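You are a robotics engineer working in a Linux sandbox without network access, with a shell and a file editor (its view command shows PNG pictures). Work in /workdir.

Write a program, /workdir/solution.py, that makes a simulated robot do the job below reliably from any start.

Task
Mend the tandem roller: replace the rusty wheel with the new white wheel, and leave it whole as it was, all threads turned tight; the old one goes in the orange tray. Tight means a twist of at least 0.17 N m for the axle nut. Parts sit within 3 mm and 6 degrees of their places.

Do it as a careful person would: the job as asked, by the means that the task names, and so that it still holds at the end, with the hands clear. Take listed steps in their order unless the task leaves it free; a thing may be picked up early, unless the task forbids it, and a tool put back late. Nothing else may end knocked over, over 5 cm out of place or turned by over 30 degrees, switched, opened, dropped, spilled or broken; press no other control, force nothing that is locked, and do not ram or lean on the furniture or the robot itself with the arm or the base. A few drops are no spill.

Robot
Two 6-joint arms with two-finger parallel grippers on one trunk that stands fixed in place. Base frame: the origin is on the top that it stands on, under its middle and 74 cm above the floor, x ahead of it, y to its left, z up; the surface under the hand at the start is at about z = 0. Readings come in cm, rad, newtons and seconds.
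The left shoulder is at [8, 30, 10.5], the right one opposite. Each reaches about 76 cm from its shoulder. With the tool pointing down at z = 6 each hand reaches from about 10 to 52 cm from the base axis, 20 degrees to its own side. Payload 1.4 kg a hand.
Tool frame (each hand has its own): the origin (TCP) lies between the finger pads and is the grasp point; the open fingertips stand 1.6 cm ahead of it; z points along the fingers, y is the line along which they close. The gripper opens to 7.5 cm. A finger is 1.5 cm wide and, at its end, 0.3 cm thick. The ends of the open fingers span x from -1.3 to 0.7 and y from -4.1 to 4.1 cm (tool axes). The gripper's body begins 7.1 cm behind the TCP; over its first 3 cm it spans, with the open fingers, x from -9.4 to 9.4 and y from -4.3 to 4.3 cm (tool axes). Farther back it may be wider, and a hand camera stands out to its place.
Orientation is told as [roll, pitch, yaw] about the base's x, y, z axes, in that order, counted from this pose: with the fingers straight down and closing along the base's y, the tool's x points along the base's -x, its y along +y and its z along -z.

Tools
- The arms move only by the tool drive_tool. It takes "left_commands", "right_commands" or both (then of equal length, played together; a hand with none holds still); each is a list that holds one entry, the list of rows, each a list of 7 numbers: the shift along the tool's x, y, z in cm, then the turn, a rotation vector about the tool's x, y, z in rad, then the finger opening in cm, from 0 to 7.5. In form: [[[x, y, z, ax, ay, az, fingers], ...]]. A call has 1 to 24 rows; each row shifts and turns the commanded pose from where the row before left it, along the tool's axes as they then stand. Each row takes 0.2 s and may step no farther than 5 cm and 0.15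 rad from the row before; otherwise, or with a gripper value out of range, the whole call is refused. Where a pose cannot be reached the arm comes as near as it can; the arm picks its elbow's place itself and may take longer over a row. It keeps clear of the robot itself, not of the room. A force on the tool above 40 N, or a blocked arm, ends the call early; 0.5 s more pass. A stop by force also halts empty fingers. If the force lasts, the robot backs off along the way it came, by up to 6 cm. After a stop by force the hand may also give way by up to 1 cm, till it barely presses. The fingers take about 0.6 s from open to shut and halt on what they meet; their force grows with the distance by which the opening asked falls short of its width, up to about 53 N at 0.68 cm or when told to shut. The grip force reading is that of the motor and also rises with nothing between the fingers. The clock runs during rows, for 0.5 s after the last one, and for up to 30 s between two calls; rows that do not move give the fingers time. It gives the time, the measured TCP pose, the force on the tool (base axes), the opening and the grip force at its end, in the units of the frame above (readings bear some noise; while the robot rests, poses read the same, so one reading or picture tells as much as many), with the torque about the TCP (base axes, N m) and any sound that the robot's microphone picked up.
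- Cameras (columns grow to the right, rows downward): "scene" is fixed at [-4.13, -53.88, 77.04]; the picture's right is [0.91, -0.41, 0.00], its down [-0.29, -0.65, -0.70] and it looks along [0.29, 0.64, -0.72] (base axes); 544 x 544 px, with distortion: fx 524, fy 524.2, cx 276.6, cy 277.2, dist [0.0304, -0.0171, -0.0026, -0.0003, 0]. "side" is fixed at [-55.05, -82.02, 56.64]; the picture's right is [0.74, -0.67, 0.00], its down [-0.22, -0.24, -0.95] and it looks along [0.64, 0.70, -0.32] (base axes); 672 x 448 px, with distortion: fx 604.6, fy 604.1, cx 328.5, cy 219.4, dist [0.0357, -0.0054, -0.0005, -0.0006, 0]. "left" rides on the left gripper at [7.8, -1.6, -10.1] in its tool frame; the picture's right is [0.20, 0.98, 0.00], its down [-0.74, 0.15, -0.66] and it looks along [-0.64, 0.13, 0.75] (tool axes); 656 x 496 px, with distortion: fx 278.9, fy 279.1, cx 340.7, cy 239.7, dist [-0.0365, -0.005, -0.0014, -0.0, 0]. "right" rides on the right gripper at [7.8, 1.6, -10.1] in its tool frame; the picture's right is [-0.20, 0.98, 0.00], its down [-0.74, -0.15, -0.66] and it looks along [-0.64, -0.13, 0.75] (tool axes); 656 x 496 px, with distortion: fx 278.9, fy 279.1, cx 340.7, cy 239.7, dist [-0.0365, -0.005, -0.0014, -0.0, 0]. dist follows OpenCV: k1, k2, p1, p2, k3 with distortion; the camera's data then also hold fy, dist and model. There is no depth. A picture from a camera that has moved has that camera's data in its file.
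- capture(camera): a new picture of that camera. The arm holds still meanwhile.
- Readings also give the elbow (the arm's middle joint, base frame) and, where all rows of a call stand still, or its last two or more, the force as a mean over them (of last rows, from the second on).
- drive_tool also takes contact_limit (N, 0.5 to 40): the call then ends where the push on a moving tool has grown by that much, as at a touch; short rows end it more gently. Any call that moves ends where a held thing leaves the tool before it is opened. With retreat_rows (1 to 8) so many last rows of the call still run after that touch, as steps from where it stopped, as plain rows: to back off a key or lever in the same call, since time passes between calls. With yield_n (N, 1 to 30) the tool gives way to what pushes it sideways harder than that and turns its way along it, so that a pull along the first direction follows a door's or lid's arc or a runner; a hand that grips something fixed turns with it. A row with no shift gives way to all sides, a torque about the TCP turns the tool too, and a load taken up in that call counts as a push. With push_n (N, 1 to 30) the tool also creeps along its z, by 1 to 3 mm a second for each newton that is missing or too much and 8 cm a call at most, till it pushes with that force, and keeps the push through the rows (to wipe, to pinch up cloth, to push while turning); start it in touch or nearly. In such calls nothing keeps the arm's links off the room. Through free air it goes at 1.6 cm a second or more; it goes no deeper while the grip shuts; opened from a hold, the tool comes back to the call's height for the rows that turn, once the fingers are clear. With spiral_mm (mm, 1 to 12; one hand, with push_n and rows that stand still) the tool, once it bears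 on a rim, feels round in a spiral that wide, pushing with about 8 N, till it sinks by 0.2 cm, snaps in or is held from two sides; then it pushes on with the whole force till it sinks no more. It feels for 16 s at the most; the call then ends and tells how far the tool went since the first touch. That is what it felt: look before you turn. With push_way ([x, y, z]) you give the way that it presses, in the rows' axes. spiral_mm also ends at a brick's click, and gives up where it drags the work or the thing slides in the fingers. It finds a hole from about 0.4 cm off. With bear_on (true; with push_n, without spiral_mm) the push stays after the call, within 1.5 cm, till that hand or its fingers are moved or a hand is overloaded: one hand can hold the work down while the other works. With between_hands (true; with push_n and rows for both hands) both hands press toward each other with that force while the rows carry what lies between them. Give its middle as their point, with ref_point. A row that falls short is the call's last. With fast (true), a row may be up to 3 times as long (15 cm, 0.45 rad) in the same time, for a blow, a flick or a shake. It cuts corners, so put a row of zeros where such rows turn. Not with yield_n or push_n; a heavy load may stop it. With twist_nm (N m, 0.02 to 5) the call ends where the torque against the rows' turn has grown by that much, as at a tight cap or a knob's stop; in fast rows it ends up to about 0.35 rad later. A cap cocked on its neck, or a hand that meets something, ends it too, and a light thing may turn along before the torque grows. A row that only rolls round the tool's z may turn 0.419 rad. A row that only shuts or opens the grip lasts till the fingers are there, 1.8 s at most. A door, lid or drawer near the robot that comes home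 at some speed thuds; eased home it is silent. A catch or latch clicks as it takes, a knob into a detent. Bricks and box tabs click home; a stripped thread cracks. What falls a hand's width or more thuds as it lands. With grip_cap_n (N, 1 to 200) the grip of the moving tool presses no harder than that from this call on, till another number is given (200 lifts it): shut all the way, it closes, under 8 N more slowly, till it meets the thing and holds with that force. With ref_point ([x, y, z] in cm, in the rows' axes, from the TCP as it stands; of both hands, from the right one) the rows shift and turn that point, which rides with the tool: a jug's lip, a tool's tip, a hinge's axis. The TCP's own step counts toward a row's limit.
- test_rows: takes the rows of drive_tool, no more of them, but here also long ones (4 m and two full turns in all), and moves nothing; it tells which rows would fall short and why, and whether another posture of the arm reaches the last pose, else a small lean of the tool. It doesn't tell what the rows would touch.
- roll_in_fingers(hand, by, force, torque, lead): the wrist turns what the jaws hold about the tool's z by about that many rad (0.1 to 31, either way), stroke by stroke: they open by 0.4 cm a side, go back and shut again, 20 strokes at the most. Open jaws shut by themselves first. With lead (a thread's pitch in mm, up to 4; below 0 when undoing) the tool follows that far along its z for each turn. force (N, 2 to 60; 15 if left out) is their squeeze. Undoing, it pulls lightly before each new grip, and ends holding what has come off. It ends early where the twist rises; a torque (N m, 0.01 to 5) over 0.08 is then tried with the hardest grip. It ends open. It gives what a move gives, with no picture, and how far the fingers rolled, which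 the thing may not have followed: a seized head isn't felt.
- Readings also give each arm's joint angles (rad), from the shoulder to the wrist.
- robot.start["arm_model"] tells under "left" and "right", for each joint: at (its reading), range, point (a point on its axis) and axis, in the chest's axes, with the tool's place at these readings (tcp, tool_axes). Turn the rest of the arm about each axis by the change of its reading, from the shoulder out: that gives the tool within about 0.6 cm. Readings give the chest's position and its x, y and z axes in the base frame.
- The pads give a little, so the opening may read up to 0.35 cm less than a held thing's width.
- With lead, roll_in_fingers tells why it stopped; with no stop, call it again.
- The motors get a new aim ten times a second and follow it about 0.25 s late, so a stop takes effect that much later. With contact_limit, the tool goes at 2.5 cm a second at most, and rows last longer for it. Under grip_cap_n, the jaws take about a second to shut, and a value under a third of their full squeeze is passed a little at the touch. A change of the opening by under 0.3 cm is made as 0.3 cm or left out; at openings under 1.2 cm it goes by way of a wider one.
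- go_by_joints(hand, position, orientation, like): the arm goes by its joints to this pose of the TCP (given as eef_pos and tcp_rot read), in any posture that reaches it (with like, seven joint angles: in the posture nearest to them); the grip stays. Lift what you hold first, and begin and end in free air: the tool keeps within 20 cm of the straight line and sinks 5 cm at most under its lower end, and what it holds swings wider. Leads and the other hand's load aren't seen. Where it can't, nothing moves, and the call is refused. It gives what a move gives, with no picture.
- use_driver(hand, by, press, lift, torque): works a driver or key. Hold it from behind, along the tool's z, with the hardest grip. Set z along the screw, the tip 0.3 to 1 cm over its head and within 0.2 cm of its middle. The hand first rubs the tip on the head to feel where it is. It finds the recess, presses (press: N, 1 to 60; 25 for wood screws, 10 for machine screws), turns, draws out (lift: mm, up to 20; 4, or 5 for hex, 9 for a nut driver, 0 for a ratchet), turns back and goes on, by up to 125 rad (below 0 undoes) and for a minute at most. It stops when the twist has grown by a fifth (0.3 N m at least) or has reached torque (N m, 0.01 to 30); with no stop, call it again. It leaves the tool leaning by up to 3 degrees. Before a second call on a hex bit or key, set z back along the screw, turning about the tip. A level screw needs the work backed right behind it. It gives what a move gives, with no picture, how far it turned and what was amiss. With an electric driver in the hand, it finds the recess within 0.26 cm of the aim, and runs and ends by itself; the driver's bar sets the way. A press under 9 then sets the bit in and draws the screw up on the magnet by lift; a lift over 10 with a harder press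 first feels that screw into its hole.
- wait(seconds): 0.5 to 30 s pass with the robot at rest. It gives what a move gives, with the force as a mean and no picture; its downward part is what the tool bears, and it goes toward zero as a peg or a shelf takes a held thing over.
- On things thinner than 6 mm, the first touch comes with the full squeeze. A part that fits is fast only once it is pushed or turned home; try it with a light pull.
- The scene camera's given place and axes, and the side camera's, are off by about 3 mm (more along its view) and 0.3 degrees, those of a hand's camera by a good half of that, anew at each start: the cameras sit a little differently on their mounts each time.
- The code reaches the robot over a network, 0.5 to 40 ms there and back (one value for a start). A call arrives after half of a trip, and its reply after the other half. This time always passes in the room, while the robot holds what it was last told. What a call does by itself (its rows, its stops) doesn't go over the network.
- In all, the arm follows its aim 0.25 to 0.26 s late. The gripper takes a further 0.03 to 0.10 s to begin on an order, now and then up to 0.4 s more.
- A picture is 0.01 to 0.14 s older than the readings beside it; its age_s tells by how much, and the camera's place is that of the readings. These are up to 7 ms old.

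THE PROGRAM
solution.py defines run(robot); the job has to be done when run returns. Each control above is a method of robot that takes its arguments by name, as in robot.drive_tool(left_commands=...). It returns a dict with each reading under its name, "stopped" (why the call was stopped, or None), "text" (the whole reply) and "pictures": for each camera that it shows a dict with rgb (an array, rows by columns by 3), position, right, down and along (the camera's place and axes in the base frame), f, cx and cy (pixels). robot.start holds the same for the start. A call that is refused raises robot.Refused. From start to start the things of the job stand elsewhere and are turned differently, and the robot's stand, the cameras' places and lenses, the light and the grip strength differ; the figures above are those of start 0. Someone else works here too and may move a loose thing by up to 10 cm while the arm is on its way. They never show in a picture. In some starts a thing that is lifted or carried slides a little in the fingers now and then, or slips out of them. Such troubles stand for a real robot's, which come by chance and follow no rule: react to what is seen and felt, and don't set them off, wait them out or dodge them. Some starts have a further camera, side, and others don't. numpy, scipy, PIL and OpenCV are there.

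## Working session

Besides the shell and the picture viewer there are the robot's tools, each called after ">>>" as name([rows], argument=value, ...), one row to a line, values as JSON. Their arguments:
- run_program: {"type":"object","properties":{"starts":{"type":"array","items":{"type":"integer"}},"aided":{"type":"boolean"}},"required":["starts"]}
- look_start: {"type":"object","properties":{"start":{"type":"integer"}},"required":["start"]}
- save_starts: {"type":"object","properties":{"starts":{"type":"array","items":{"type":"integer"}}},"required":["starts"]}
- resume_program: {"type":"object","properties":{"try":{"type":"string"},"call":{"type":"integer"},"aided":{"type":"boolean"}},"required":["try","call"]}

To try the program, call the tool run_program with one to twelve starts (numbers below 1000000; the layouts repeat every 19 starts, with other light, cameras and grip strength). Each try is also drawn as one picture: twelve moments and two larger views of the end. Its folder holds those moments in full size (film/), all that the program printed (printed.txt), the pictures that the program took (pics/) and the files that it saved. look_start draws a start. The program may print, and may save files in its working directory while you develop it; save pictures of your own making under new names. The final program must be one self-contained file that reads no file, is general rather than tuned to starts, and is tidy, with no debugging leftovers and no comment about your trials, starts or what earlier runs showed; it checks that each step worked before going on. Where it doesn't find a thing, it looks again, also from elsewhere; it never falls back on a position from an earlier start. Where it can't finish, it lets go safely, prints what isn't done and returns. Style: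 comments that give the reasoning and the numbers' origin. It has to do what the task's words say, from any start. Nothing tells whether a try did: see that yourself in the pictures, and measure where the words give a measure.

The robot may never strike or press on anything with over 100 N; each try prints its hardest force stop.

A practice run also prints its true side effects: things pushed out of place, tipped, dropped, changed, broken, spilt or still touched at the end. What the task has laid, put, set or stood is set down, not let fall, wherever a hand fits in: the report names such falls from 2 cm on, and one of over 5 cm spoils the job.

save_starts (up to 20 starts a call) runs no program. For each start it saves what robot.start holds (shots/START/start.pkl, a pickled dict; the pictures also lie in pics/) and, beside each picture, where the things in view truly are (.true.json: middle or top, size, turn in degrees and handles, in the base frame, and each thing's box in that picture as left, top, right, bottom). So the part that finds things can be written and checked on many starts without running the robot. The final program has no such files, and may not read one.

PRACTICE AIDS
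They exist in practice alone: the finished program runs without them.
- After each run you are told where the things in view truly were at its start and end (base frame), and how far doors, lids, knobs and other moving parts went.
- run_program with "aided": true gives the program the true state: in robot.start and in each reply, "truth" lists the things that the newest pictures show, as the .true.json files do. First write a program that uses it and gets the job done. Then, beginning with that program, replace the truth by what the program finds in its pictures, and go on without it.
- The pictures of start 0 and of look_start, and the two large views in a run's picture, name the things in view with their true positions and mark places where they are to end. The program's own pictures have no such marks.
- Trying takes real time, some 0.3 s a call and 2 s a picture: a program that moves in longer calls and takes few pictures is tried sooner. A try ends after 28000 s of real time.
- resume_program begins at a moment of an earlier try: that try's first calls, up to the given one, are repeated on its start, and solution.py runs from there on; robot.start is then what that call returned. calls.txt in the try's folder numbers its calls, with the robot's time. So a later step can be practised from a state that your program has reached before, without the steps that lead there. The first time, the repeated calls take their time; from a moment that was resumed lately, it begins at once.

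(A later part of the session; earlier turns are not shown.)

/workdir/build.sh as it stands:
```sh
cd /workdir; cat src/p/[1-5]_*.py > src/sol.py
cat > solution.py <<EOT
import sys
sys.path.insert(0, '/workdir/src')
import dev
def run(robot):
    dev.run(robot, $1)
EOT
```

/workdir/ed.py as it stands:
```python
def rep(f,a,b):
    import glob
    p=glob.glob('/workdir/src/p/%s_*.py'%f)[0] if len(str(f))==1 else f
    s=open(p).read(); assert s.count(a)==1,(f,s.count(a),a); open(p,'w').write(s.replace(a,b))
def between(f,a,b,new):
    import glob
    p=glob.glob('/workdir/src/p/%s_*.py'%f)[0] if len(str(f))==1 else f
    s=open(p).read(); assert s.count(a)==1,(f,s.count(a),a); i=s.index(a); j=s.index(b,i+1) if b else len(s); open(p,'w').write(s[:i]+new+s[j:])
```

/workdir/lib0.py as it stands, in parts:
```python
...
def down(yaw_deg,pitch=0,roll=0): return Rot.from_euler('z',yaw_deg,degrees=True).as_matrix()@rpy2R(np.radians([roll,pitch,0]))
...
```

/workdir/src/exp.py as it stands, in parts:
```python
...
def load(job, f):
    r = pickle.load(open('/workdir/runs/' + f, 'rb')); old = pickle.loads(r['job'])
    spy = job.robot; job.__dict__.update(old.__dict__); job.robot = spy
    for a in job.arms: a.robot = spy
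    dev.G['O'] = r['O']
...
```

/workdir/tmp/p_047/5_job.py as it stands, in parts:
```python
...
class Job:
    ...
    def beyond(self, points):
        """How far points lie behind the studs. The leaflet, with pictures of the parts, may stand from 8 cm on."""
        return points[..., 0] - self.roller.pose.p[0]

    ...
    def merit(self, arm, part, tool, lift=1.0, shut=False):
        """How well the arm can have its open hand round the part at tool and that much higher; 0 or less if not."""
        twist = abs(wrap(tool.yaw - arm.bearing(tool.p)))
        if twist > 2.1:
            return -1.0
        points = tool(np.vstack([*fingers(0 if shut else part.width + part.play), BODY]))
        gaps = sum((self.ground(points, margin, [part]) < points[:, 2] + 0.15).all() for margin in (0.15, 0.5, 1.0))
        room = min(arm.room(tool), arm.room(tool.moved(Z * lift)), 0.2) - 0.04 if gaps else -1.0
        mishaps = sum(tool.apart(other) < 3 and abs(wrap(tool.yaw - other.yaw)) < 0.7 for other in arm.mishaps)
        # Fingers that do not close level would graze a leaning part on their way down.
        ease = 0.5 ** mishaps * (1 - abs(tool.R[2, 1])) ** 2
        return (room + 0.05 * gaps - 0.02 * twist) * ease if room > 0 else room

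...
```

>>> run_program(starts=[408,412,413,414,415,416,417,418,427,446,465,422])

```text
start 408: the program ran to its end; ended at 730 s after 377 calls; force stops 0; side effects: none; picture: runs/047_start408/film.png
truly, at the start (base frame, cm): white wheel middle [32.8, 4.6, 2.4], turned -90.0 degrees; white wheel middle [23.2, 21.3, 0.8], turned 55.0 degrees; side plate middle [33.5, 1.0, 4.1], turned -90.0 degrees; axle nut middle [32.8, 4.6, 4.2], turned -90.0 degrees; axle nut middle [32.8, -2.6, 4.2], turned -90.0 degrees; rusty wheel middle [32.8, -2.6, 2.4], turned -90.0 degrees; orange tray top [32.8, -22.5, 0.4], turned -90.0 degrees; orange tray middle [32.8, -22.5, 1.5], turned -90.0 degrees; plate gasket middle [35.8, -43.5, 2.0], turned 0.0 degrees; parts board middle [33.8, -46.5, 0.9], turned -90.0 degrees; plate nut middle [22.0, -40.7, 1.5], turned -90.0 degrees; backplate middle [35.8, -50.7, 2.1], turned 0.0 degrees; leaflet middle [53.0, -7.9, 13.3], turned -91.0 degrees; plate nut middle [22.0, -46.3, 1.5], turned -90.0 degrees; thumb turn middle [22.0, -52.1, 1.9], turned -90.0 degrees; door offcut middle [37.8, -69.0, 3.2], turned -90.0 degrees
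truly, at the end (base frame, cm): white wheel middle [32.8, 4.6, 2.4], turned -90.0 degrees; white wheel middle [32.8, -2.6, 2.4], turned 114.0 degrees; side plate middle [33.5, 0.9, 4.1], turned -90.0 degrees; axle nut middle [32.8, 4.6, 4.2], turned -37.0 degrees; axle nut middle [32.8, -2.6, 4.2], turned 71.0 degrees; rusty wheel middle [32.7, -22.5, 1.2], turned -135.0 degrees; orange tray top [32.8, -22.5, 0.4], turned -90.0 degrees; orange tray middle [32.8, -22.5, 1.5], turned -90.0 degrees; plate gasket middle [35.8, -43.5, 2.0], turned 0.0 degrees; parts board middle [33.8, -46.5, 0.9], turned -90.0 degrees; backplate middle [35.8, -50.7, 2.1], turned 0.0 degrees; plate nut middle [22.0, -40.7, 1.5], turned -90.0 degrees; leaflet middle [53.0, -7.9, 13.3], turned -91.0 degrees; plate nut middle [22.0, -46.3, 1.5], turned -90.0 degrees; thumb turn middle [22.0, -52.1, 1.9], turned -90.0 degrees; door offcut middle [37.8, -69.0, 3.2], turned -90.0 degrees
The roller is mended.

start 412: the program ran to its end; ended at 668 s after 346 calls; force stops 0; side effects: none; picture: runs/047_start412/film.png
truly, at the start (base frame, cm): white wheel middle [27.8, 4.6, 2.4], turned -90.0 degrees; white wheel middle [19.9, 23.0, 0.8], turned -100.0 degrees; side plate middle [28.5, 1.0, 4.1], turned -90.0 degrees; axle nut middle [27.8, 4.6, 4.2], turned -90.0 degrees; axle nut middle [27.8, -2.6, 4.2], turned -90.0 degrees; rusty wheel middle [27.8, -2.6, 2.4], turned -90.0 degrees; orange tray top [27.8, -22.5, 0.4], turned -90.0 degrees; orange tray middle [27.8, -22.5, 1.5], turned -90.0 degrees; plate gasket middle [30.8, -43.5, 2.0], turned 0.0 degrees; parts board middle [28.8, -46.5, 0.9], turned -90.0 degrees; backplate middle [30.8, -50.7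, 2.1], turned 0.0 degrees; plate nut middle [17.0, -40.7, 1.5], turned -90.0 degrees; plate nut middle [17.0, -46.3, 1.5], turned -90.0 degrees; leaflet middle [51.2, -0.5, 13.3], turned -93.0 degrees; thumb turn middle [17.0, -52.1, 1.9], turned -90.0 degrees; door offcut middle [32.8, -69.0, 3.2], turned -90.0 degrees
truly, at the end (base frame, cm): white wheel middle [27.8, 4.6, 2.4], turned -90.0 degrees; white wheel middle [27.8, -2.6, 2.4], turned 169.0 degrees; side plate middle [28.5, 0.9, 4.1], turned -90.0 degrees; axle nut middle [27.8, 4.6, 4.2], turned -37.0 degrees; axle nut middle [27.8, -2.6, 4.2], turned -56.0 degrees; rusty wheel middle [27.5, -22.7, 1.2], turned -135.0 degrees; orange tray top [27.8, -22.5, 0.4], turned -90.0 degrees; orange tray middle [27.8, -22.5, 1.5], turned -90.0 degrees; plate gasket middle [30.8, -43.5, 2.0], turned 0.0 degrees; parts board middle [28.8, -46.5, 0.9], turned -90.0 degrees; backplate middle [30.8, -50.7, 2.1], turned 0.0 degrees; plate nut middle [17.0, -40.7, 1.5], turned -90.0 degrees; plate nut middle [17.0, -46.3, 1.5], turned -90.0 degrees; leaflet middle [51.2, -0.5, 13.3], turned -93.0 degrees; thumb turn middle [17.0, -52.1, 1.9], turned -90.0 degrees; door offcut middle [32.8, -69.0, 3.2], turned -90.0 degrees
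The roller is mended.

start 413: the program ran to its end; ended at 627 s after 293 calls; force stops 0; side effects: none; picture: runs/047_start413/film.png
truly, at the start (base frame, cm): white wheel middle [27.8, 9.6, 2.4], turned -90.0 degrees; white wheel middle [22.0, 30.0, 0.8], turned -60.0 degrees; side plate middle [28.5, 6.0, 4.1], turned -90.0 degrees; axle nut middle [27.8, 9.6, 4.2], turned -90.0 degrees; axle nut middle [27.8, 2.4, 4.2], turned -90.0 degrees; rusty wheel middle [27.8, 2.4, 2.4], turned -90.0 degrees; orange tray top [27.8, -17.5, 0.4], turned -90.0 degrees; plate gasket middle [30.8, -38.5, 2.0], turned 0.0 degrees; parts board middle [28.8, -41.5, 0.9], turned -90.0 degrees; orange tray middle [27.8, -17.5, 1.5], turned -90.0 degrees; backplate middle [30.8, -45.7, 2.1], turned 0.0 degrees; plate nut middle [17.0, -35.7, 1.5], turned -90.0 degrees; plate nut middle [17.0, -41.3, 1.5], turned -90.0 degrees; leaflet middle [47.6, 3.3, 13.3], turned -90.0 degrees; door offcut middle [32.8, -64.0, 3.2], turned -90.0 degrees; leaflet middle [53.9, -64.0, 13.3], turned -90.0 degrees
truly, at the end (base frame, cm): white wheel middle [27.8, 9.6, 2.4], turned -90.0 degrees; white wheel middle [27.8, 2.4, 2.4], turned -165.0 degrees; side plate middle [28.5, 5.9, 4.1], turned -90.0 degrees; axle nut middle [27.8, 9.6, 4.2], turned 131.0 degrees; axle nut middle [27.8, 2.4, 4.2], turned 1.0 degrees; rusty wheel middle [27.8, -17.6, 1.2], turned -123.0 degrees; orange tray top [27.8, -17.5, 0.4], turned -90.0 degrees; plate gasket middle [30.8, -38.5, 2.0], turned 0.0 degrees; parts board middle [28.8, -41.5, 0.9], turned -90.0 degrees; orange tray middle [27.8, -17.5, 1.5], turned -90.0 degrees; backplate middle [30.8, -45.7, 2.1],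 turned 0.0 degrees; plate nut middle [17.0, -35.7, 1.5], turned -90.0 degrees; plate nut middle [17.0, -41.3, 1.5], turned -90.0 degrees; leaflet middle [47.6, 3.3, 13.3], turned -90.0 degrees; door offcut middle [32.8, -64.0, 3.2], turned -90.0 degrees; leaflet middle [53.9, -64.0, 13.3], turned -90.0 degrees
The roller is mended.

start 414: the program ran to its end; ended at 801 s after 373 calls; force stops 0; side effects: none; picture: runs/047_start414/film.png
truly, at the start (base frame, cm): white wheel middle [32.8, 4.6, 2.4], turned -90.0 degrees; white wheel middle [25.5, -7.5, 0.8], turned -108.0 degrees; side plate middle [33.5, 1.0, 4.1], turned -90.0 degrees; axle nut middle [32.8, 4.6, 4.2], turned -90.0 degrees; axle nut middle [32.8, -2.6, 4.2], turned -90.0 degrees; rusty wheel middle [32.8, -2.6, 2.4], turned -90.0 degrees; orange tray top [32.8, -22.5, 0.4], turned -90.0 degrees; orange tray middle [32.8, -22.5, 1.5], turned -90.0 degrees; plate gasket middle [35.8, -43.5, 2.0], turned 0.0 degrees; parts board middle [33.8, -46.5, 0.9], turned -90.0 degrees; plate nut middle [22.0, -40.7, 1.5], turned -90.0 degrees; backplate middle [35.8, -50.7, 2.1], turned 0.0 degrees; leaflet middle [54.8, 9.5, 13.3], turned -89.0 degrees; plate nut middle [22.0, -46.3, 1.5], turned -90.0 degrees; door offcut middle [37.8, -69.0, 3.2], turned -90.0 degrees; leaflet middle [58.9, -69.0, 13.3], turned -90.0 degrees
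truly, at the end (base frame, cm): white wheel middle [32.8, 4.6, 2.4], turned -90.0 degrees; white wheel middle [32.8, -2.6, 2.4], turned -48.0 degrees; side plate middle [33.6, 1.0, 4.1], turned -90.0 degrees; axle nut middle [32.8, 4.6, 4.2], turned 38.0 degrees; axle nut middle [32.8, -2.6, 4.2], turned 50.0 degrees; rusty wheel middle [32.8, -22.7, 1.2], turned -136.0 degrees; orange tray top [32.8, -22.5, 0.4], turned -90.0 degrees; orange tray middle [32.8, -22.5, 1.5], turned -90.0 degrees; plate gasket middle [35.8, -43.5, 2.0], turned 0.0 degrees; parts board middle [33.8, -46.5, 0.9], turned -90.0 degrees; backplate middle [35.8, -50.7, 2.1], turned 0.0 degrees; leaflet middle [54.8, 9.5, 13.3], turned -89.0 degrees; plate nut middle [22.0, -40.7, 1.5], turned -90.0 degrees; plate nut middle [22.0, -46.3, 1.5], turned -90.0 degrees; door offcut middle [37.8, -69.0, 3.2], turned -90.0 degrees; leaflet middle [58.9, -69.0, 13.3], turned -90.0 degrees
The roller is mended.

start 415: the program ran to its end; ended at 677 s after 350 calls; force stops 0; side effects: none; picture: runs/047_start415/film.png
truly, at the start (base frame, cm): white wheel middle [27.8, 4.6, 2.4], turned -90.0 degrees; white wheel middle [11.0, 7.1, 0.8], turned -127.0 degrees; side plate middle [28.5, 1.0, 4.1], turned -90.0 degrees; axle nut middle [27.8, 4.6, 4.2], turned -90.0 degrees; axle nut middle [27.8, -2.6, 4.2], turned -90.0 degrees; rusty wheel middle [27.8, -2.6, 2.4], turned -90.0 degrees; orange tray top [27.8, -22.5, 0.4], turned -90.0 degrees; orange tray middle [27.8, -22.5, 1.5], turned -90.0 degrees; plate gasket middle [30.8, -43.5, 2.0], turned 0.0 degrees; parts board middle [28.8, -46.5, 0.9], turned -90.0 degrees; backplate middle [30.8, -50.7, 2.1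], turned 0.0 degrees; leaflet middle [51.0, 0.0, 13.3], turned -91.0 degrees; door offcut middle [32.8, -69.0, 3.2], turned -90.0 degrees; leaflet middle [53.9, -69.0, 13.3], turned -90.0 degrees
truly, at the end (base frame, cm): white wheel middle [27.8, 4.6, 2.4], turned -90.0 degrees; white wheel middle [27.8, -2.6, 2.4], turned -157.0 degrees; side plate middle [28.4, 1.1, 4.1], turned -90.0 degrees; axle nut middle [27.8, 4.6, 4.2], turned -32.0 degrees; axle nut middle [27.8, -2.6, 4.2], turned -68.0 degrees; rusty wheel middle [27.7, -22.5, 1.2], turned -135.0 degrees; orange tray top [27.8, -22.5, 0.4], turned -90.0 degrees; orange tray middle [27.8, -22.5, 1.5], turned -90.0 degrees; plate gasket middle [30.8, -43.5, 2.0], turned 0.0 degrees; parts board middle [28.8, -46.5, 0.9], turned -90.0 degrees; backplate middle [30.8, -50.7, 2.1], turned 0.0 degrees; leaflet middle [51.0, 0.0, 13.3], turned -91.0 degrees; door offcut middle [32.8, -69.0, 3.2], turned -90.0 degrees; leaflet middle [53.9, -69.0, 13.3], turned -90.0 degrees
The roller is mended.

start 416: the program ran to its end; ended at 644 s after 320 calls; force stops 0; side effects: none; picture: runs/047_start416/film.png
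truly, at the start (base frame, cm): white wheel middle [37.8, 9.6, 2.4], turned -90.0 degrees; white wheel middle [21.5, 18.6, 0.8], turned 46.0 degrees; side plate middle [38.5, 6.0, 4.1], turned -90.0 degrees; axle nut middle [37.8, 9.6, 4.2], turned -90.0 degrees; axle nut middle [37.8, 2.4, 4.2], turned -90.0 degrees; rusty wheel middle [37.8, 2.4, 2.4], turned -90.0 degrees; orange tray top [37.8, -17.5, 0.4], turned -90.0 degrees; plate gasket middle [40.8, -38.5, 2.0], turned 0.0 degrees; orange tray middle [37.8, -17.5, 1.5], turned -90.0 degrees; parts board middle [38.8, -41.5, 0.9], turned -90.0 degrees; plate nut middle [27.0, -35.7, 1.5], turned -90.0 degrees; backplate middle [40.8, -45.7, 2.1], turned 0.0 degrees; plate nut middle [27.0, -41.3, 1.5], turned -90.0 degrees; thumb turn middle [27.0, -47.1, 1.9], turned -90.0 degrees; leaflet middle [62.1, 10.3, 13.3], turned -94.0 degrees; door offcut middle [42.8, -64.0, 3.2], turned -90.0 degrees
truly, at the end (base frame, cm): white wheel middle [37.8, 9.6, 2.4], turned -90.0 degrees; white wheel middle [37.8, 2.4, 2.4], turned 106.0 degrees; side plate middle [38.5, 6.0, 4.1], turned -90.0 degrees; axle nut middle [37.8, 9.6, 4.2], turned -41.0 degrees; axle nut middle [37.8, 2.4, 4.2], turned 3.0 degrees; rusty wheel middle [37.8, -17.5, 1.2], turned -14.0 degrees; orange tray top [37.8, -17.5, 0.4], turned -90.0 degrees; plate gasket middle [40.8, -38.5, 2.0], turned 0.0 degrees; parts board middle [38.8, -41.5, 0.9], turned -90.0 degrees; orange tray middle [37.8, -17.5, 1.5], turned -90.0 degrees; plate nut middle [27.0, -35.7, 1.5], turned -90.0 degrees; backplate middle [40.8, -45.7, 2.1], turned 0.0 degrees; plate nut middle [27.0, -41.3, 1.5], turned -90.0 degrees; thumb turn middle [27.0, -47.1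, 1.9], turned -90.0 degrees; leaflet middle [62.1, 10.3, 13.3], turned -94.0 degrees; door offcut middle [42.8, -64.0, 3.2], turned -90.0 degrees
The roller is mended.

start 417: the program ran to its end; ended at 638 s after 324 calls; force stops 0; side effects: none; picture: runs/047_start417/film.png
truly, at the start (base frame, cm): white wheel middle [27.8, 9.6, 2.4], turned -90.0 degrees; white wheel middle [16.4, 13.4, 0.8], turned -51.0 degrees; side plate middle [28.5, 6.0, 4.1], turned -90.0 degrees; axle nut middle [27.8, 9.6, 4.2], turned -90.0 degrees; axle nut middle [27.8, 2.4, 4.2], turned -90.0 degrees; rusty wheel middle [27.8, 2.4, 2.4], turned -90.0 degrees; orange tray top [27.8, -17.5, 0.4], turned -90.0 degrees; plate gasket middle [30.8, -38.5, 2.0], turned 0.0 degrees; parts board middle [28.8, -41.5, 0.9], turned -90.0 degrees; orange tray middle [27.8, -17.5, 1.5], turned -90.0 degrees; backplate middle [30.8, -45.7, 2.1], turned 0.0 degrees; leaflet middle [48.8, 16.1, 13.3], turned -75.0 degrees; plate nut middle [17.0, -35.7, 1.5], turned -90.0 degrees; plate nut middle [17.0, -41.3, 1.5], turned -90.0 degrees; thumb turn middle [17.0, -47.1, 1.9], turned -90.0 degrees; door offcut middle [32.8, -64.0, 3.2], turned -90.0 degrees
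truly, at the end (base frame, cm): white wheel middle [27.8, 9.6, 2.4], turned -90.0 degrees; white wheel middle [27.8, 2.4, 2.4], turned -82.0 degrees; side plate middle [28.5, 6.0, 4.1], turned -90.0 degrees; axle nut middle [27.8, 9.6, 4.2], turned 131.0 degrees; axle nut middle [27.8, 2.4, 4.2], turned 1.0 degrees; rusty wheel middle [28.0, -17.5, 1.2], turned -120.0 degrees; orange tray top [27.8, -17.5, 0.4], turned -90.0 degrees; plate gasket middle [30.8, -38.5, 2.0], turned 0.0 degrees; parts board middle [28.8, -41.5, 0.9], turned -90.0 degrees; orange tray middle [27.8, -17.5, 1.5], turned -90.0 degrees; backplate middle [30.8, -45.7, 2.1], turned 0.0 degrees; leaflet middle [48.8, 16.1, 13.3], turned -75.0 degrees; plate nut middle [17.0, -35.7, 1.5], turned -90.0 degrees; plate nut middle [17.0, -41.3, 1.5], turned -90.0 degrees; thumb turn middle [17.0, -47.1, 1.9], turned -90.0 degrees; door offcut middle [32.8, -64.0, 3.2], turned -90.0 degrees
The roller is mended.

start 418: the program ran to its end; ended at 905 s after 477 calls; force stops 0; side effects: none; picture: runs/047_start418/film.png
truly, at the start (base frame, cm): white wheel middle [32.8, 4.6, 2.4], turned -90.0 degrees; white wheel middle [18.0, 23.2, 0.8], turned -49.0 degrees; side plate middle [33.5, 1.0, 4.1], turned -90.0 degrees; axle nut middle [32.8, 4.6, 4.2], turned -90.0 degrees; axle nut middle [32.8, -2.6, 4.2], turned -90.0 degrees; rusty wheel middle [32.8, -2.6, 2.4], turned -90.0 degrees; orange tray top [32.8, -22.5, 0.4], turned -90.0 degrees; orange tray middle [32.8, -22.5, 1.5], turned -90.0 degrees; plate gasket middle [35.8, -43.5, 2.0], turned 0.0 degrees; parts board middle [33.8, -46.5, 0.9], turned -90.0 degrees; plate nut middle [22.0, -40.7, 1.5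], turned -90.0 degrees; backplate middle [35.8, -50.7, 2.1], turned 0.0 degrees; plate nut middle [22.0, -46.3, 1.5], turned -90.0 degrees; thumb turn middle [22.0, -52.1, 1.9], turned -90.0 degrees; leaflet middle [59.7, 1.9, 13.3], turned -90.0 degrees; door offcut middle [37.8, -69.0, 3.2], turned -90.0 degrees
truly, at the end (base frame, cm): white wheel middle [32.8, 4.6, 2.4], turned -90.0 degrees; white wheel middle [32.8, -2.6, 2.4], turned -2.0 degrees; side plate middle [33.5, 1.1, 4.1], turned -90.0 degrees; axle nut middle [32.8, 4.6, 4.2], turned -125.0 degrees; axle nut middle [32.8, -2.6, 4.2], turned -125.0 degrees; rusty wheel middle [32.8, -22.5, 1.2], turned -136.0 degrees; orange tray top [32.8, -22.5, 0.4], turned -90.0 degrees; orange tray middle [32.8, -22.5, 1.5], turned -90.0 degrees; plate gasket middle [35.8, -43.5, 2.0], turned 0.0 degrees; parts board middle [33.8, -46.5, 0.9], turned -90.0 degrees; backplate middle [35.8, -50.7, 2.1], turned 0.0 degrees; plate nut middle [22.0, -40.7, 1.5], turned -90.0 degrees; plate nut middle [22.0, -46.3, 1.5], turned -90.0 degrees; thumb turn middle [22.0, -52.1, 1.9], turned -90.0 degrees; leaflet middle [59.7, 1.9, 13.3], turned -90.0 degrees; door offcut middle [37.8, -69.0, 3.2], turned -90.0 degrees
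Trouble: a move of the left hand fell short.
Trouble: a move of the left hand fell short.
Trouble: a move of the left hand fell short.
Trouble: the new white wheel does not go on the stud.
The roller is mended.

start 427: the program ran to its end; ended at 706 s after 376 calls; force stops 0; side effects: none; picture: runs/047_start427/film.png
truly, at the start (base frame, cm): white wheel middle [32.8, 4.6, 2.4], turned -90.0 degrees; white wheel middle [23.2, 21.3, 0.8], turned 55.0 degrees; side plate middle [33.5, 1.0, 4.1], turned -90.0 degrees; axle nut middle [32.8, 4.6, 4.2], turned -90.0 degrees; axle nut middle [32.8, -2.6, 4.2], turned -90.0 degrees; rusty wheel middle [32.8, -2.6, 2.4], turned -90.0 degrees; orange tray top [32.8, -22.5, 0.4], turned -90.0 degrees; orange tray middle [32.8, -22.5, 1.5], turned -90.0 degrees; plate gasket middle [35.8, -43.5, 2.0], turned 0.0 degrees; parts board middle [33.8, -46.5, 0.9], turned -90.0 degrees; plate nut middle [22.0, -40.7, 1.5], turned -90.0 degrees; backplate middle [35.8, -50.7, 2.1], turned 0.0 degrees; leaflet middle [53.0, -7.9, 13.3], turned -91.0 degrees; plate nut middle [22.0, -46.3, 1.5], turned -90.0 degrees; thumb turn middle [22.0, -52.1, 1.9], turned -90.0 degrees; door offcut middle [37.8, -69.0, 3.2], turned -90.0 degrees
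truly, at the end (base frame, cm): white wheel middle [32.8, 4.6, 2.4], turned -90.0 degrees; white wheel middle [32.8, -2.6, 2.4], turned 115.0 degrees; side plate middle [33.5, 0.9, 4.1], turned -90.0 degrees; axle nut middle [32.8, 4.6, 4.2], turned -52.0 degrees; axle nut middle [32.8, -2.6, 4.2], turned 78.0 degrees; rusty wheel middle [33.0, -22.5, 1.2], turned -135.0 degrees; orange tray top [32.8, -22.5, 0.4], turned -90.0 degrees; orange tray middle [32.8, -22.5, 1.5], turned -90.0 degrees; plate gasket middle [35.8, -43.5, 2.0], turned 0.0 degrees; parts board middle [33.8, -46.5, 0.9], turned -90.0 degrees; plate nut middle [22.0, -40.7, 1.5], turned -90.0 degrees; backplate middle [35.8, -50.7, 2.1], turned 0.0 degrees; leaflet middle [53.0, -7.9, 13.3], turned -91.0 degrees; plate nut middle [22.0, -46.3, 1.5], turned -90.0 degrees; thumb turn middle [22.0, -52.1, 1.9], turned -90.0 degrees; door offcut middle [37.8, -69.0, 3.2], turned -90.0 degrees
The roller is mended.

start 446: the program ran to its end; ended at 727 s after 352 calls; force stops 0; side effects: none; picture: runs/047_start446/film.png
truly, at the start (base frame, cm): white wheel middle [32.8, 4.6, 2.4], turned -90.0 degrees; white wheel middle [23.2, 21.3, 0.8], turned 55.0 degrees; side plate middle [33.5, 1.0, 4.1], turned -90.0 degrees; axle nut middle [32.8, 4.6, 4.2], turned -90.0 degrees; axle nut middle [32.8, -2.6, 4.2], turned -90.0 degrees; rusty wheel middle [32.8, -2.6, 2.4], turned -90.0 degrees; orange tray top [32.8, -22.5, 0.4], turned -90.0 degrees; orange tray middle [32.8, -22.5, 1.5], turned -90.0 degrees; plate gasket middle [35.8, -43.5, 2.0], turned 0.0 degrees; parts board middle [33.8, -46.5, 0.9], turned -90.0 degrees; plate nut middle [22.0, -40.7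, 1.5], turned -90.0 degrees; backplate middle [35.8, -50.7, 2.1], turned 0.0 degrees; leaflet middle [53.0, -7.9, 13.3], turned -91.0 degrees; plate nut middle [22.0, -46.3, 1.5], turned -90.0 degrees; thumb turn middle [22.0, -52.1, 1.9], turned -90.0 degrees; door offcut middle [37.8, -69.0, 3.2], turned -90.0 degrees
truly, at the end (base frame, cm): white wheel middle [32.8, 4.6, 2.4], turned -90.0 degrees; white wheel middle [32.8, -2.6, 2.4], turned 114.0 degrees; side plate middle [33.5, 1.0, 4.1], turned -90.0 degrees; axle nut middle [32.8, 4.6, 4.2], turned -1.0 degrees; axle nut middle [32.8, -2.6, 4.2], turned 70.0 degrees; rusty wheel middle [32.7, -22.6, 1.2], turned -135.0 degrees; orange tray top [32.8, -22.5, 0.4], turned -90.0 degrees; orange tray middle [32.8, -22.5, 1.5], turned -90.0 degrees; plate gasket middle [35.8, -43.5, 2.0], turned 0.0 degrees; parts board middle [33.8, -46.5, 0.9], turned -90.0 degrees; plate nut middle [22.0, -40.7, 1.5], turned -90.0 degrees; backplate middle [35.8, -50.7, 2.1], turned 0.0 degrees; leaflet middle [53.0, -7.9, 13.3], turned -91.0 degrees; plate nut middle [22.0, -46.3, 1.5], turned -90.0 degrees; thumb turn middle [22.0, -52.1, 1.9], turned -90.0 degrees; door offcut middle [37.8, -69.0, 3.2], turned -90.0 degrees
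The roller is mended.

start 465: the program ran to its end; ended at 677 s after 343 calls; force stops 0; side effects: none; picture: runs/047_start465/film.png
truly, at the start (base frame, cm): white wheel middle [32.8, 4.6, 2.4], turned -90.0 degrees; white wheel middle [23.2, 21.3, 0.8], turned 55.0 degrees; side plate middle [33.5, 1.0, 4.1], turned -90.0 degrees; axle nut middle [32.8, 4.6, 4.2], turned -90.0 degrees; axle nut middle [32.8, -2.6, 4.2], turned -90.0 degrees; rusty wheel middle [32.8, -2.6, 2.4], turned -90.0 degrees; orange tray top [32.8, -22.5, 0.4], turned -90.0 degrees; orange tray middle [32.8, -22.5, 1.5], turned -90.0 degrees; plate gasket middle [35.8, -43.5, 2.0], turned 0.0 degrees; parts board middle [33.8, -46.5, 0.9], turned -90.0 degrees; plate nut middle [22.0, -40.7, 1.5], turned -90.0 degrees; backplate middle [35.8, -50.7, 2.1], turned 0.0 degrees; leaflet middle [53.0, -7.9, 13.3], turned -91.0 degrees; plate nut middle [22.0, -46.3, 1.5], turned -90.0 degrees; thumb turn middle [22.0, -52.1, 1.9], turned -90.0 degrees; door offcut middle [37.8, -69.0, 3.2], turned -90.0 degrees
truly, at the end (base frame, cm): white wheel middle [32.8, 4.6, 2.4], turned -90.0 degrees; white wheel middle [32.8, -2.6, 2.4], turned 147.0 degrees; side plate middle [33.5, 0.9, 4.1], turned -90.0 degrees; axle nut middle [32.8, 4.6, 4.2], turned -37.0 degrees; axle nut middle [32.8, -2.6, 4.2], turned -107.0 degrees; rusty wheel middle [32.7, -22.7, 1.2], turned -136.0 degrees; orange tray top [32.8, -22.5, 0.4], turned -90.0 degrees; orange tray middle [32.8, -22.5, 1.5], turned -90.0 degrees; plate gasket middle [35.8, -43.5, 2.0], turned 0.0 degrees; parts board middle [33.8, -46.5, 0.9], turned -90.0 degrees; plate nut middle [22.0, -40.7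, 1.5], turned -90.0 degrees; backplate middle [35.8, -50.7, 2.1], turned 0.0 degrees; leaflet middle [53.0, -7.9, 13.3], turned -91.0 degrees; plate nut middle [22.0, -46.3, 1.5], turned -90.0 degrees; thumb turn middle [22.0, -52.1, 1.9], turned -90.0 degrees; door offcut middle [37.8, -69.0, 3.2], turned -90.0 degrees
The roller is mended.

start 422: the program ran to its end; ended at 666 s after 342 calls; force stops 0; side effects: none; picture: runs/047_start422/film.png
truly, at the start (base frame, cm): white wheel middle [32.8, 14.6, 2.4], turned -90.0 degrees; white wheel middle [42.8, 15.4, 0.8], turned -155.0 degrees; side plate middle [33.5, 11.0, 4.1], turned -90.0 degrees; axle nut middle [32.8, 14.6, 4.2], turned -90.0 degrees; axle nut middle [32.8, 7.4, 4.2], turned -90.0 degrees; rusty wheel middle [32.8, 7.4, 2.4], turned -90.0 degrees; orange tray top [32.8, -12.5, 0.4], turned -90.0 degrees; plate gasket middle [35.8, -33.5, 2.0], turned 0.0 degrees; parts board middle [33.8, -36.5, 0.9], turned -90.0 degrees; backplate middle [35.8, -40.7, 2.1], turned 0.0 degrees; plate nut middle [22.0, -30.7, 1.5], turned -90.0 degrees; leaflet middle [59.3, 19.6, 13.3], turned -91.0 degrees; orange tray middle [32.8, -12.5, 1.5], turned -90.0 degrees; plate nut middle [22.0, -36.3, 1.5], turned -90.0 degrees; thumb turn middle [22.0, -42.1, 1.9], turned -90.0 degrees; door offcut middle [37.8, -59.0, 3.2], turned -90.0 degrees
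truly, at the end (base frame, cm): white wheel middle [32.8, 14.6, 2.4], turned -90.0 degrees; white wheel middle [32.8, 7.5, 2.4], turned -137.0 degrees; side plate middle [33.6, 10.9, 4.1], turned -90.0 degrees; axle nut middle [32.8, 14.6, 4.2], turned 132.0 degrees; axle nut middle [32.8, 7.4, 4.2], turned 20.0 degrees; rusty wheel middle [32.8, -12.5, 1.2], turned 1.0 degrees; orange tray top [32.8, -12.5, 0.4], turned -90.0 degrees; plate gasket middle [35.8, -33.5, 2.0], turned 0.0 degrees; parts board middle [33.8, -36.5, 0.9], turned -90.0 degrees; backplate middle [35.8, -40.7, 2.1], turned 0.0 degrees; plate nut middle [22.0, -30.7, 1.5], turned -90.0 degrees; orange tray middle [32.8, -12.5, 1.5], turned -90.0 degrees; leaflet middle [60.4, 19.7, 13.3], turned -90.0 degrees; plate nut middle [22.0, -36.3, 1.5], turned -90.0 degrees; thumb turn middle [22.0, -42.1, 1.9], turned -90.0 degrees; door offcut middle [37.8, -59.0, 3.2], turned -90.0 degrees
Trouble: the fingers met something on their way down.
Trouble: the fingers met something on their way down.
The roller is mended.
```

```bash
cd /workdir; cat > tmp/seq.py <<'EOF'
import cv2,glob,numpy as np,json,sys
d,a,b=sys.argv[1],int(sys.argv[2]),int(sys.argv[3])
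fs=[f for f in sorted(glob.glob(f'runs/{d}/pics/*.png')) if a<=int(f.split('/')[-1].split('_')[0])<=b][:20]
ims=[]
for f in fs:
    im=cv2.resize(cv2.imread(f),(380,290)); cv2.putText(im,f.split('/')[-1][:-4],(3,18),0,.6,(0,255,255),2); ims.append(im)
while len(ims)%4: ims.append(ims[0]*0)
cv2.imwrite('tmp/seq.png',np.vstack([np.hstack(ims[i:i+4]) for i in range(0,len(ims),4)]))
EOF
for s in 422 418; do echo $s; python - <<EOF
import json,glob,numpy as np
for f in sorted(glob.glob('runs/047_start$s/pics/*.json')):
    n=int(f.split('/')[-1][:3])
    if 150<n<330 and ($s==418 or n<260):
        d=json.load(open(f)); 
        if 'scene' in f or 'side' in f: print(f[23:-5]); continue
        R=np.array([d['right'],d['down'],d['along']]).T; s=1 if 'left' in f else -1
        M=np.array([[.2*s,.98,0],[-.74,.15*s,-.66],[-.64,.13*s,.75]]).T; T=R@M.T; p=np.array(d['position'])-T@(7.8,-1.6*s,-10.1)
        print(f[23:-5],p.round(1),round(np.degrees(np.arctan2(-T[0,1],T[1,1]))),round(np.degrees(np.arccos(min(1,-T[2,2])))),end=' | ')
EOF
echo; done; cat runs/047_start418/printed.txt; grep -v "capture$\|drive_tool$\|go_by_joints$" runs/047_start418/calls.txt | head
```

```text
422
153_right [32.5  8.6  8.3] -60 5 | 159_right [32.2  8.6  8.6] -61 4 | 161_right [ 32.9 -11.3   6.3] 30 5 | 162_right [ 32.9 -11.3   6.3] 30 5 | 164_right [ 32.8 -11.6   3.7] 30 6 | 169_right [ 32.9 -11.5   5.2] 30 5 | 174_left [33.6 17.8  9.4] -22 5 | 176_left [45.   9.   5.5] -32 5 | 185_left [34.3 14.4  9.3] -29 5 | 187_left [45.4  9.   5.1] 14 5 | 195_left [34.5 14.6  9.3] -27 5 | 197_left [45.4  8.6  5.3] -77 5 | 201_left [45.1  8.8  3.4] -77 5 | 203_left [32.5  5.8  7.6] -62 5 | 206_left [32.8  5.7  7.1] -61 5 | 209_left [32.7  5.9  7.1] -62 5 | 211_left [32.6  6.   7.2] -62 5 | 213_left [32.6  6.   6.1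] -62 4 | 215_left [32.6  6.   5.6] -61 5 | 218_left [32.6  6.   5.5] -61 4 | 221_left [32.8  5.9  4.6] -62 4 | 223_left [32.7  5.7  3.9] -62 5 | 227_left [32.6  5.8  7.8] -62 5 | 229_left [18.7  8.9  4.8] -92 4 | 235_left [19.   8.7  3.9] -91 5 | 237_left [35.6  9.1  8.2] -92 5 | 244_left [35.4  9.4  7.3] -92 5 | 249_left [35.5  9.4  7.4] -91 5 | 251_left [35.5  9.3  6.6] -91 5 | 253_left [35.4  9.2  5.9] -91 5 | 257_left [35.5  9.2  8.3] -92 5 | 
418
151_right [32.5 -1.8  6.3] -70 3 | 164_right [32.5 -1.7  6.6] -71 4 | 170_right [32.1 -2.2  8. ] 165 3 | 171_scene
172_right [32.1 -2.3  8. ] 165 3 | 174_right [22.4 -1.4  3.3] 58 3 | 178_right [21.9 -1.6  4.4] 58 3 | 179_scene
180_right [21.9 -1.6  4.4] 58 4 | 183_right [34.8  1.4  8.5] 88 4 | 191_right [34.8  1.7  8.1] 88 4 | 192_scene
193_right [34.8  1.7  8.1] 88 4 | 195_right [16.9  1.5  3. ] 88 3 | 199_right [17.1  1.4  5.1] 87 3 | 200_scene
203_scene
206_right [ 30.  -22.8   9.5] 14 4 | 208_right [32.2 -1.8  7.7] 58 3 | 213_right [31.9 -1.7  7.6] 58 3 | 215_right [ 32.7 -22.2   6.3] 12 5 | 216_right [ 32.7 -22.2   6.3] 12 5 | 218_right [ 32.6 -22.2   3. ] 12 3 | 223_right [ 32.4 -22.2   5.3] 12 4 | 228_left [17.6 23.6  4.8] -89 3 | 243_left [18.6 23.3  4.9] -88 3 | 254_left [18.9 22.9  3.8] -88 2 | 257_left [33.7 -2.4  8.2] 62 3 | 265_left [33.1 -2.2  6.6] 57 3 | 267_left [33.3 -2.3  5.9] 62 3 | 269_left [33.3 -2.3  5.4] 62 3 | 271_left [33.3 -2.3  5.2] 62 3 | 274_left [33.2 -2.   5.1] 62 3 | 277_left [33.3 -2.3  5.4] 62 2 | 280_left [33.3 -2.   5.4] 62 3 | 284_left [32.9 -2.   5.3] 62 3 | 287_left [33.  -2.1  5.3] 62 2 | 290_left [33.5 -2.2  5.3] 62 3 | 293_left [33.2 -1.9  5.3] 62 2 | 297_left [33.3 -2.   5.4] 62 3 | 300_left [33.  -2.2  5.2] 62 3 | 302_scene
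303_left [32.9 -2.2  5.2] 62 3 | 315_right [ 19.9 -11.    9.1] 50 3 | 317_right [22.2 -8.7  4.5] 42 3 | 323_right [22.3 -8.6  3.5] 42 4 | 325_right [32.  -1.6  7.9] 58 4 | 
Trouble: a move of the left hand fell short.
Trouble: a move of the left hand fell short.
Trouble: a move of the left hand fell short.
Trouble: the new white wheel does not go on the stud.
The roller is mended.
```

```bash
cd /workdir; python - <<'EOF'
import sys; sys.path.insert(0,'/workdir')
from ed import *
rep(5,'''        # Fingers that do not close level would graze a leaning part on their way down.
        ease = 0.5 ** mishaps * (1 - abs(tool.R[2, 1])) ** 2
''','''        overhang = max(0.0, (self.beyond(points) - points[:, 2] / 2).max() - 8)  # the leaflet leans back by 1 in 2
        # Fingers that do not close level would graze a leaning part on their way down.
        ease = 0.5 ** mishaps * 0.9 ** overhang * (1 - abs(tool.R[2, 1])) ** 2
''')
EOF
sh build.sh "only=range(9)"
```

```text
(no output)
```

>>> run_program(starts=[418,422], aided=true)

```text
start 418: the program ran to its end; ended at 548 s after 317 calls; force stops 0; side effects: none; picture: runs/048_start418/film.png
truly, at the start (base frame, cm): white wheel middle [32.8, 4.6, 2.4], turned -90.0 degrees; white wheel middle [18.0, 23.2, 0.8], turned -49.0 degrees; side plate middle [33.5, 1.0, 4.1], turned -90.0 degrees; axle nut middle [32.8, 4.6, 4.2], turned -90.0 degrees; axle nut middle [32.8, -2.6, 4.2], turned -90.0 degrees; rusty wheel middle [32.8, -2.6, 2.4], turned -90.0 degrees; orange tray top [32.8, -22.5, 0.4], turned -90.0 degrees; orange tray middle [32.8, -22.5, 1.5], turned -90.0 degrees; plate gasket middle [35.8, -43.5, 2.0], turned 0.0 degrees; parts board middle [33.8, -46.5, 0.9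], turned -90.0 degrees; plate nut middle [22.0, -40.7, 1.5], turned -90.0 degrees; backplate middle [35.8, -50.7, 2.1], turned 0.0 degrees; plate nut middle [22.0, -46.3, 1.5], turned -90.0 degrees; thumb turn middle [22.0, -52.1, 1.9], turned -90.0 degrees; leaflet middle [59.7, 1.9, 13.3], turned -90.0 degrees; door offcut middle [37.8, -69.0, 3.2], turned -90.0 degrees
truly, at the end (base frame, cm): white wheel middle [32.8, 4.6, 2.4], turned -90.0 degrees; white wheel middle [32.8, -2.6, 2.4], turned -18.0 degrees; side plate middle [16.5, 0.5, 0.8], turned -90.0 degrees; axle nut middle [23.3, 5.2, 0.7], turned -34.0 degrees; axle nut middle [22.7, -2.7, 0.7], turned -16.0 degrees; rusty wheel middle [32.5, -22.6, 1.2], turned -136.0 degrees; orange tray top [32.8, -22.5, 0.4], turned -90.0 degrees; orange tray middle [32.8, -22.5, 1.5], turned -90.0 degrees; plate gasket middle [35.8, -43.5, 2.0], turned 0.0 degrees; parts board middle [33.8, -46.5, 0.9], turned -90.0 degrees; backplate middle [35.8, -50.7, 2.1], turned 0.0 degrees; plate nut middle [22.0, -40.7, 1.5], turned -90.0 degrees; plate nut middle [22.0, -46.3, 1.5], turned -90.0 degrees; thumb turn middle [22.0, -52.1, 1.9], turned -90.0 degrees; leaflet middle [59.7, 1.9, 13.3], turned -90.0 degrees; door offcut middle [37.8, -69.0, 3.2], turned -90.0 degrees
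Trouble: a move of the left hand fell short.
Trouble: a move of the left hand fell short.
Trouble: a move of the left hand fell short.
Trouble: the new white wheel does not go on the stud.
done

start 422: the program ran to its end; ended at 324 s after 175 calls; force stops 0; side effects: none; picture: runs/048_start422/film.png
truly, at the start (base frame, cm): white wheel middle [32.8, 14.6, 2.4], turned -90.0 degrees; white wheel middle [42.8, 15.4, 0.8], turned -155.0 degrees; side plate middle [33.5, 11.0, 4.1], turned -90.0 degrees; axle nut middle [32.8, 14.6, 4.2], turned -90.0 degrees; axle nut middle [32.8, 7.4, 4.2], turned -90.0 degrees; rusty wheel middle [32.8, 7.4, 2.4], turned -90.0 degrees; orange tray top [32.8, -12.5, 0.4], turned -90.0 degrees; plate gasket middle [35.8, -33.5, 2.0], turned 0.0 degrees; parts board middle [33.8, -36.5, 0.9], turned -90.0 degrees; backplate middle [35.8, -40.7, 2.1], turned 0.0 degrees; plate nut middle [22.0, -30.7, 1.5], turned -90.0 degrees; leaflet middle [59.3, 19.6, 13.3], turned -91.0 degrees; orange tray middle [32.8, -12.5, 1.5], turned -90.0 degrees; plate nut middle [22.0, -36.3, 1.5], turned -90.0 degrees; thumb turn middle [22.0, -42.1, 1.9], turned -90.0 degrees; door offcut middle [37.8, -59.0, 3.2], turned -90.0 degrees
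truly, at the end (base frame, cm): white wheel middle [32.8, 14.6, 2.4], turned -90.0 degrees; white wheel middle [32.8, 7.5, 2.4], turned -125.0 degrees; side plate middle [17.2, 11.4, 0.8], turned -90.0 degrees; axle nut middle [23.9, 14.4, 0.7], turned 137.0 degrees; axle nut middle [24.0, 8.4, 0.7], turned 12.0 degrees; rusty wheel middle [32.8, -12.9, 1.2], turned 16.0 degrees; orange tray top [32.8, -12.5, 0.4], turned -90.0 degrees; plate gasket middle [35.8, -33.5, 2.0], turned 0.0 degrees; parts board middle [33.8, -36.5, 0.9], turned -90.0 degrees; backplate middle [35.8, -40.7, 2.1], turned 0.0 degrees; leaflet middle [59.3, 19.6, 13.3], turned -91.0 degrees; plate nut middle [22.0, -30.7, 1.5], turned -90.0 degrees; orange tray middle [32.8, -12.5, 1.5], turned -90.0 degrees; plate nut middle [22.0, -36.3, 1.5], turned -90.0 degrees; thumb turn middle [22.0, -42.1, 1.9], turned -90.0 degrees; door offcut middle [37.8, -59.0, 3.2], turned -90.0 degrees
done
```

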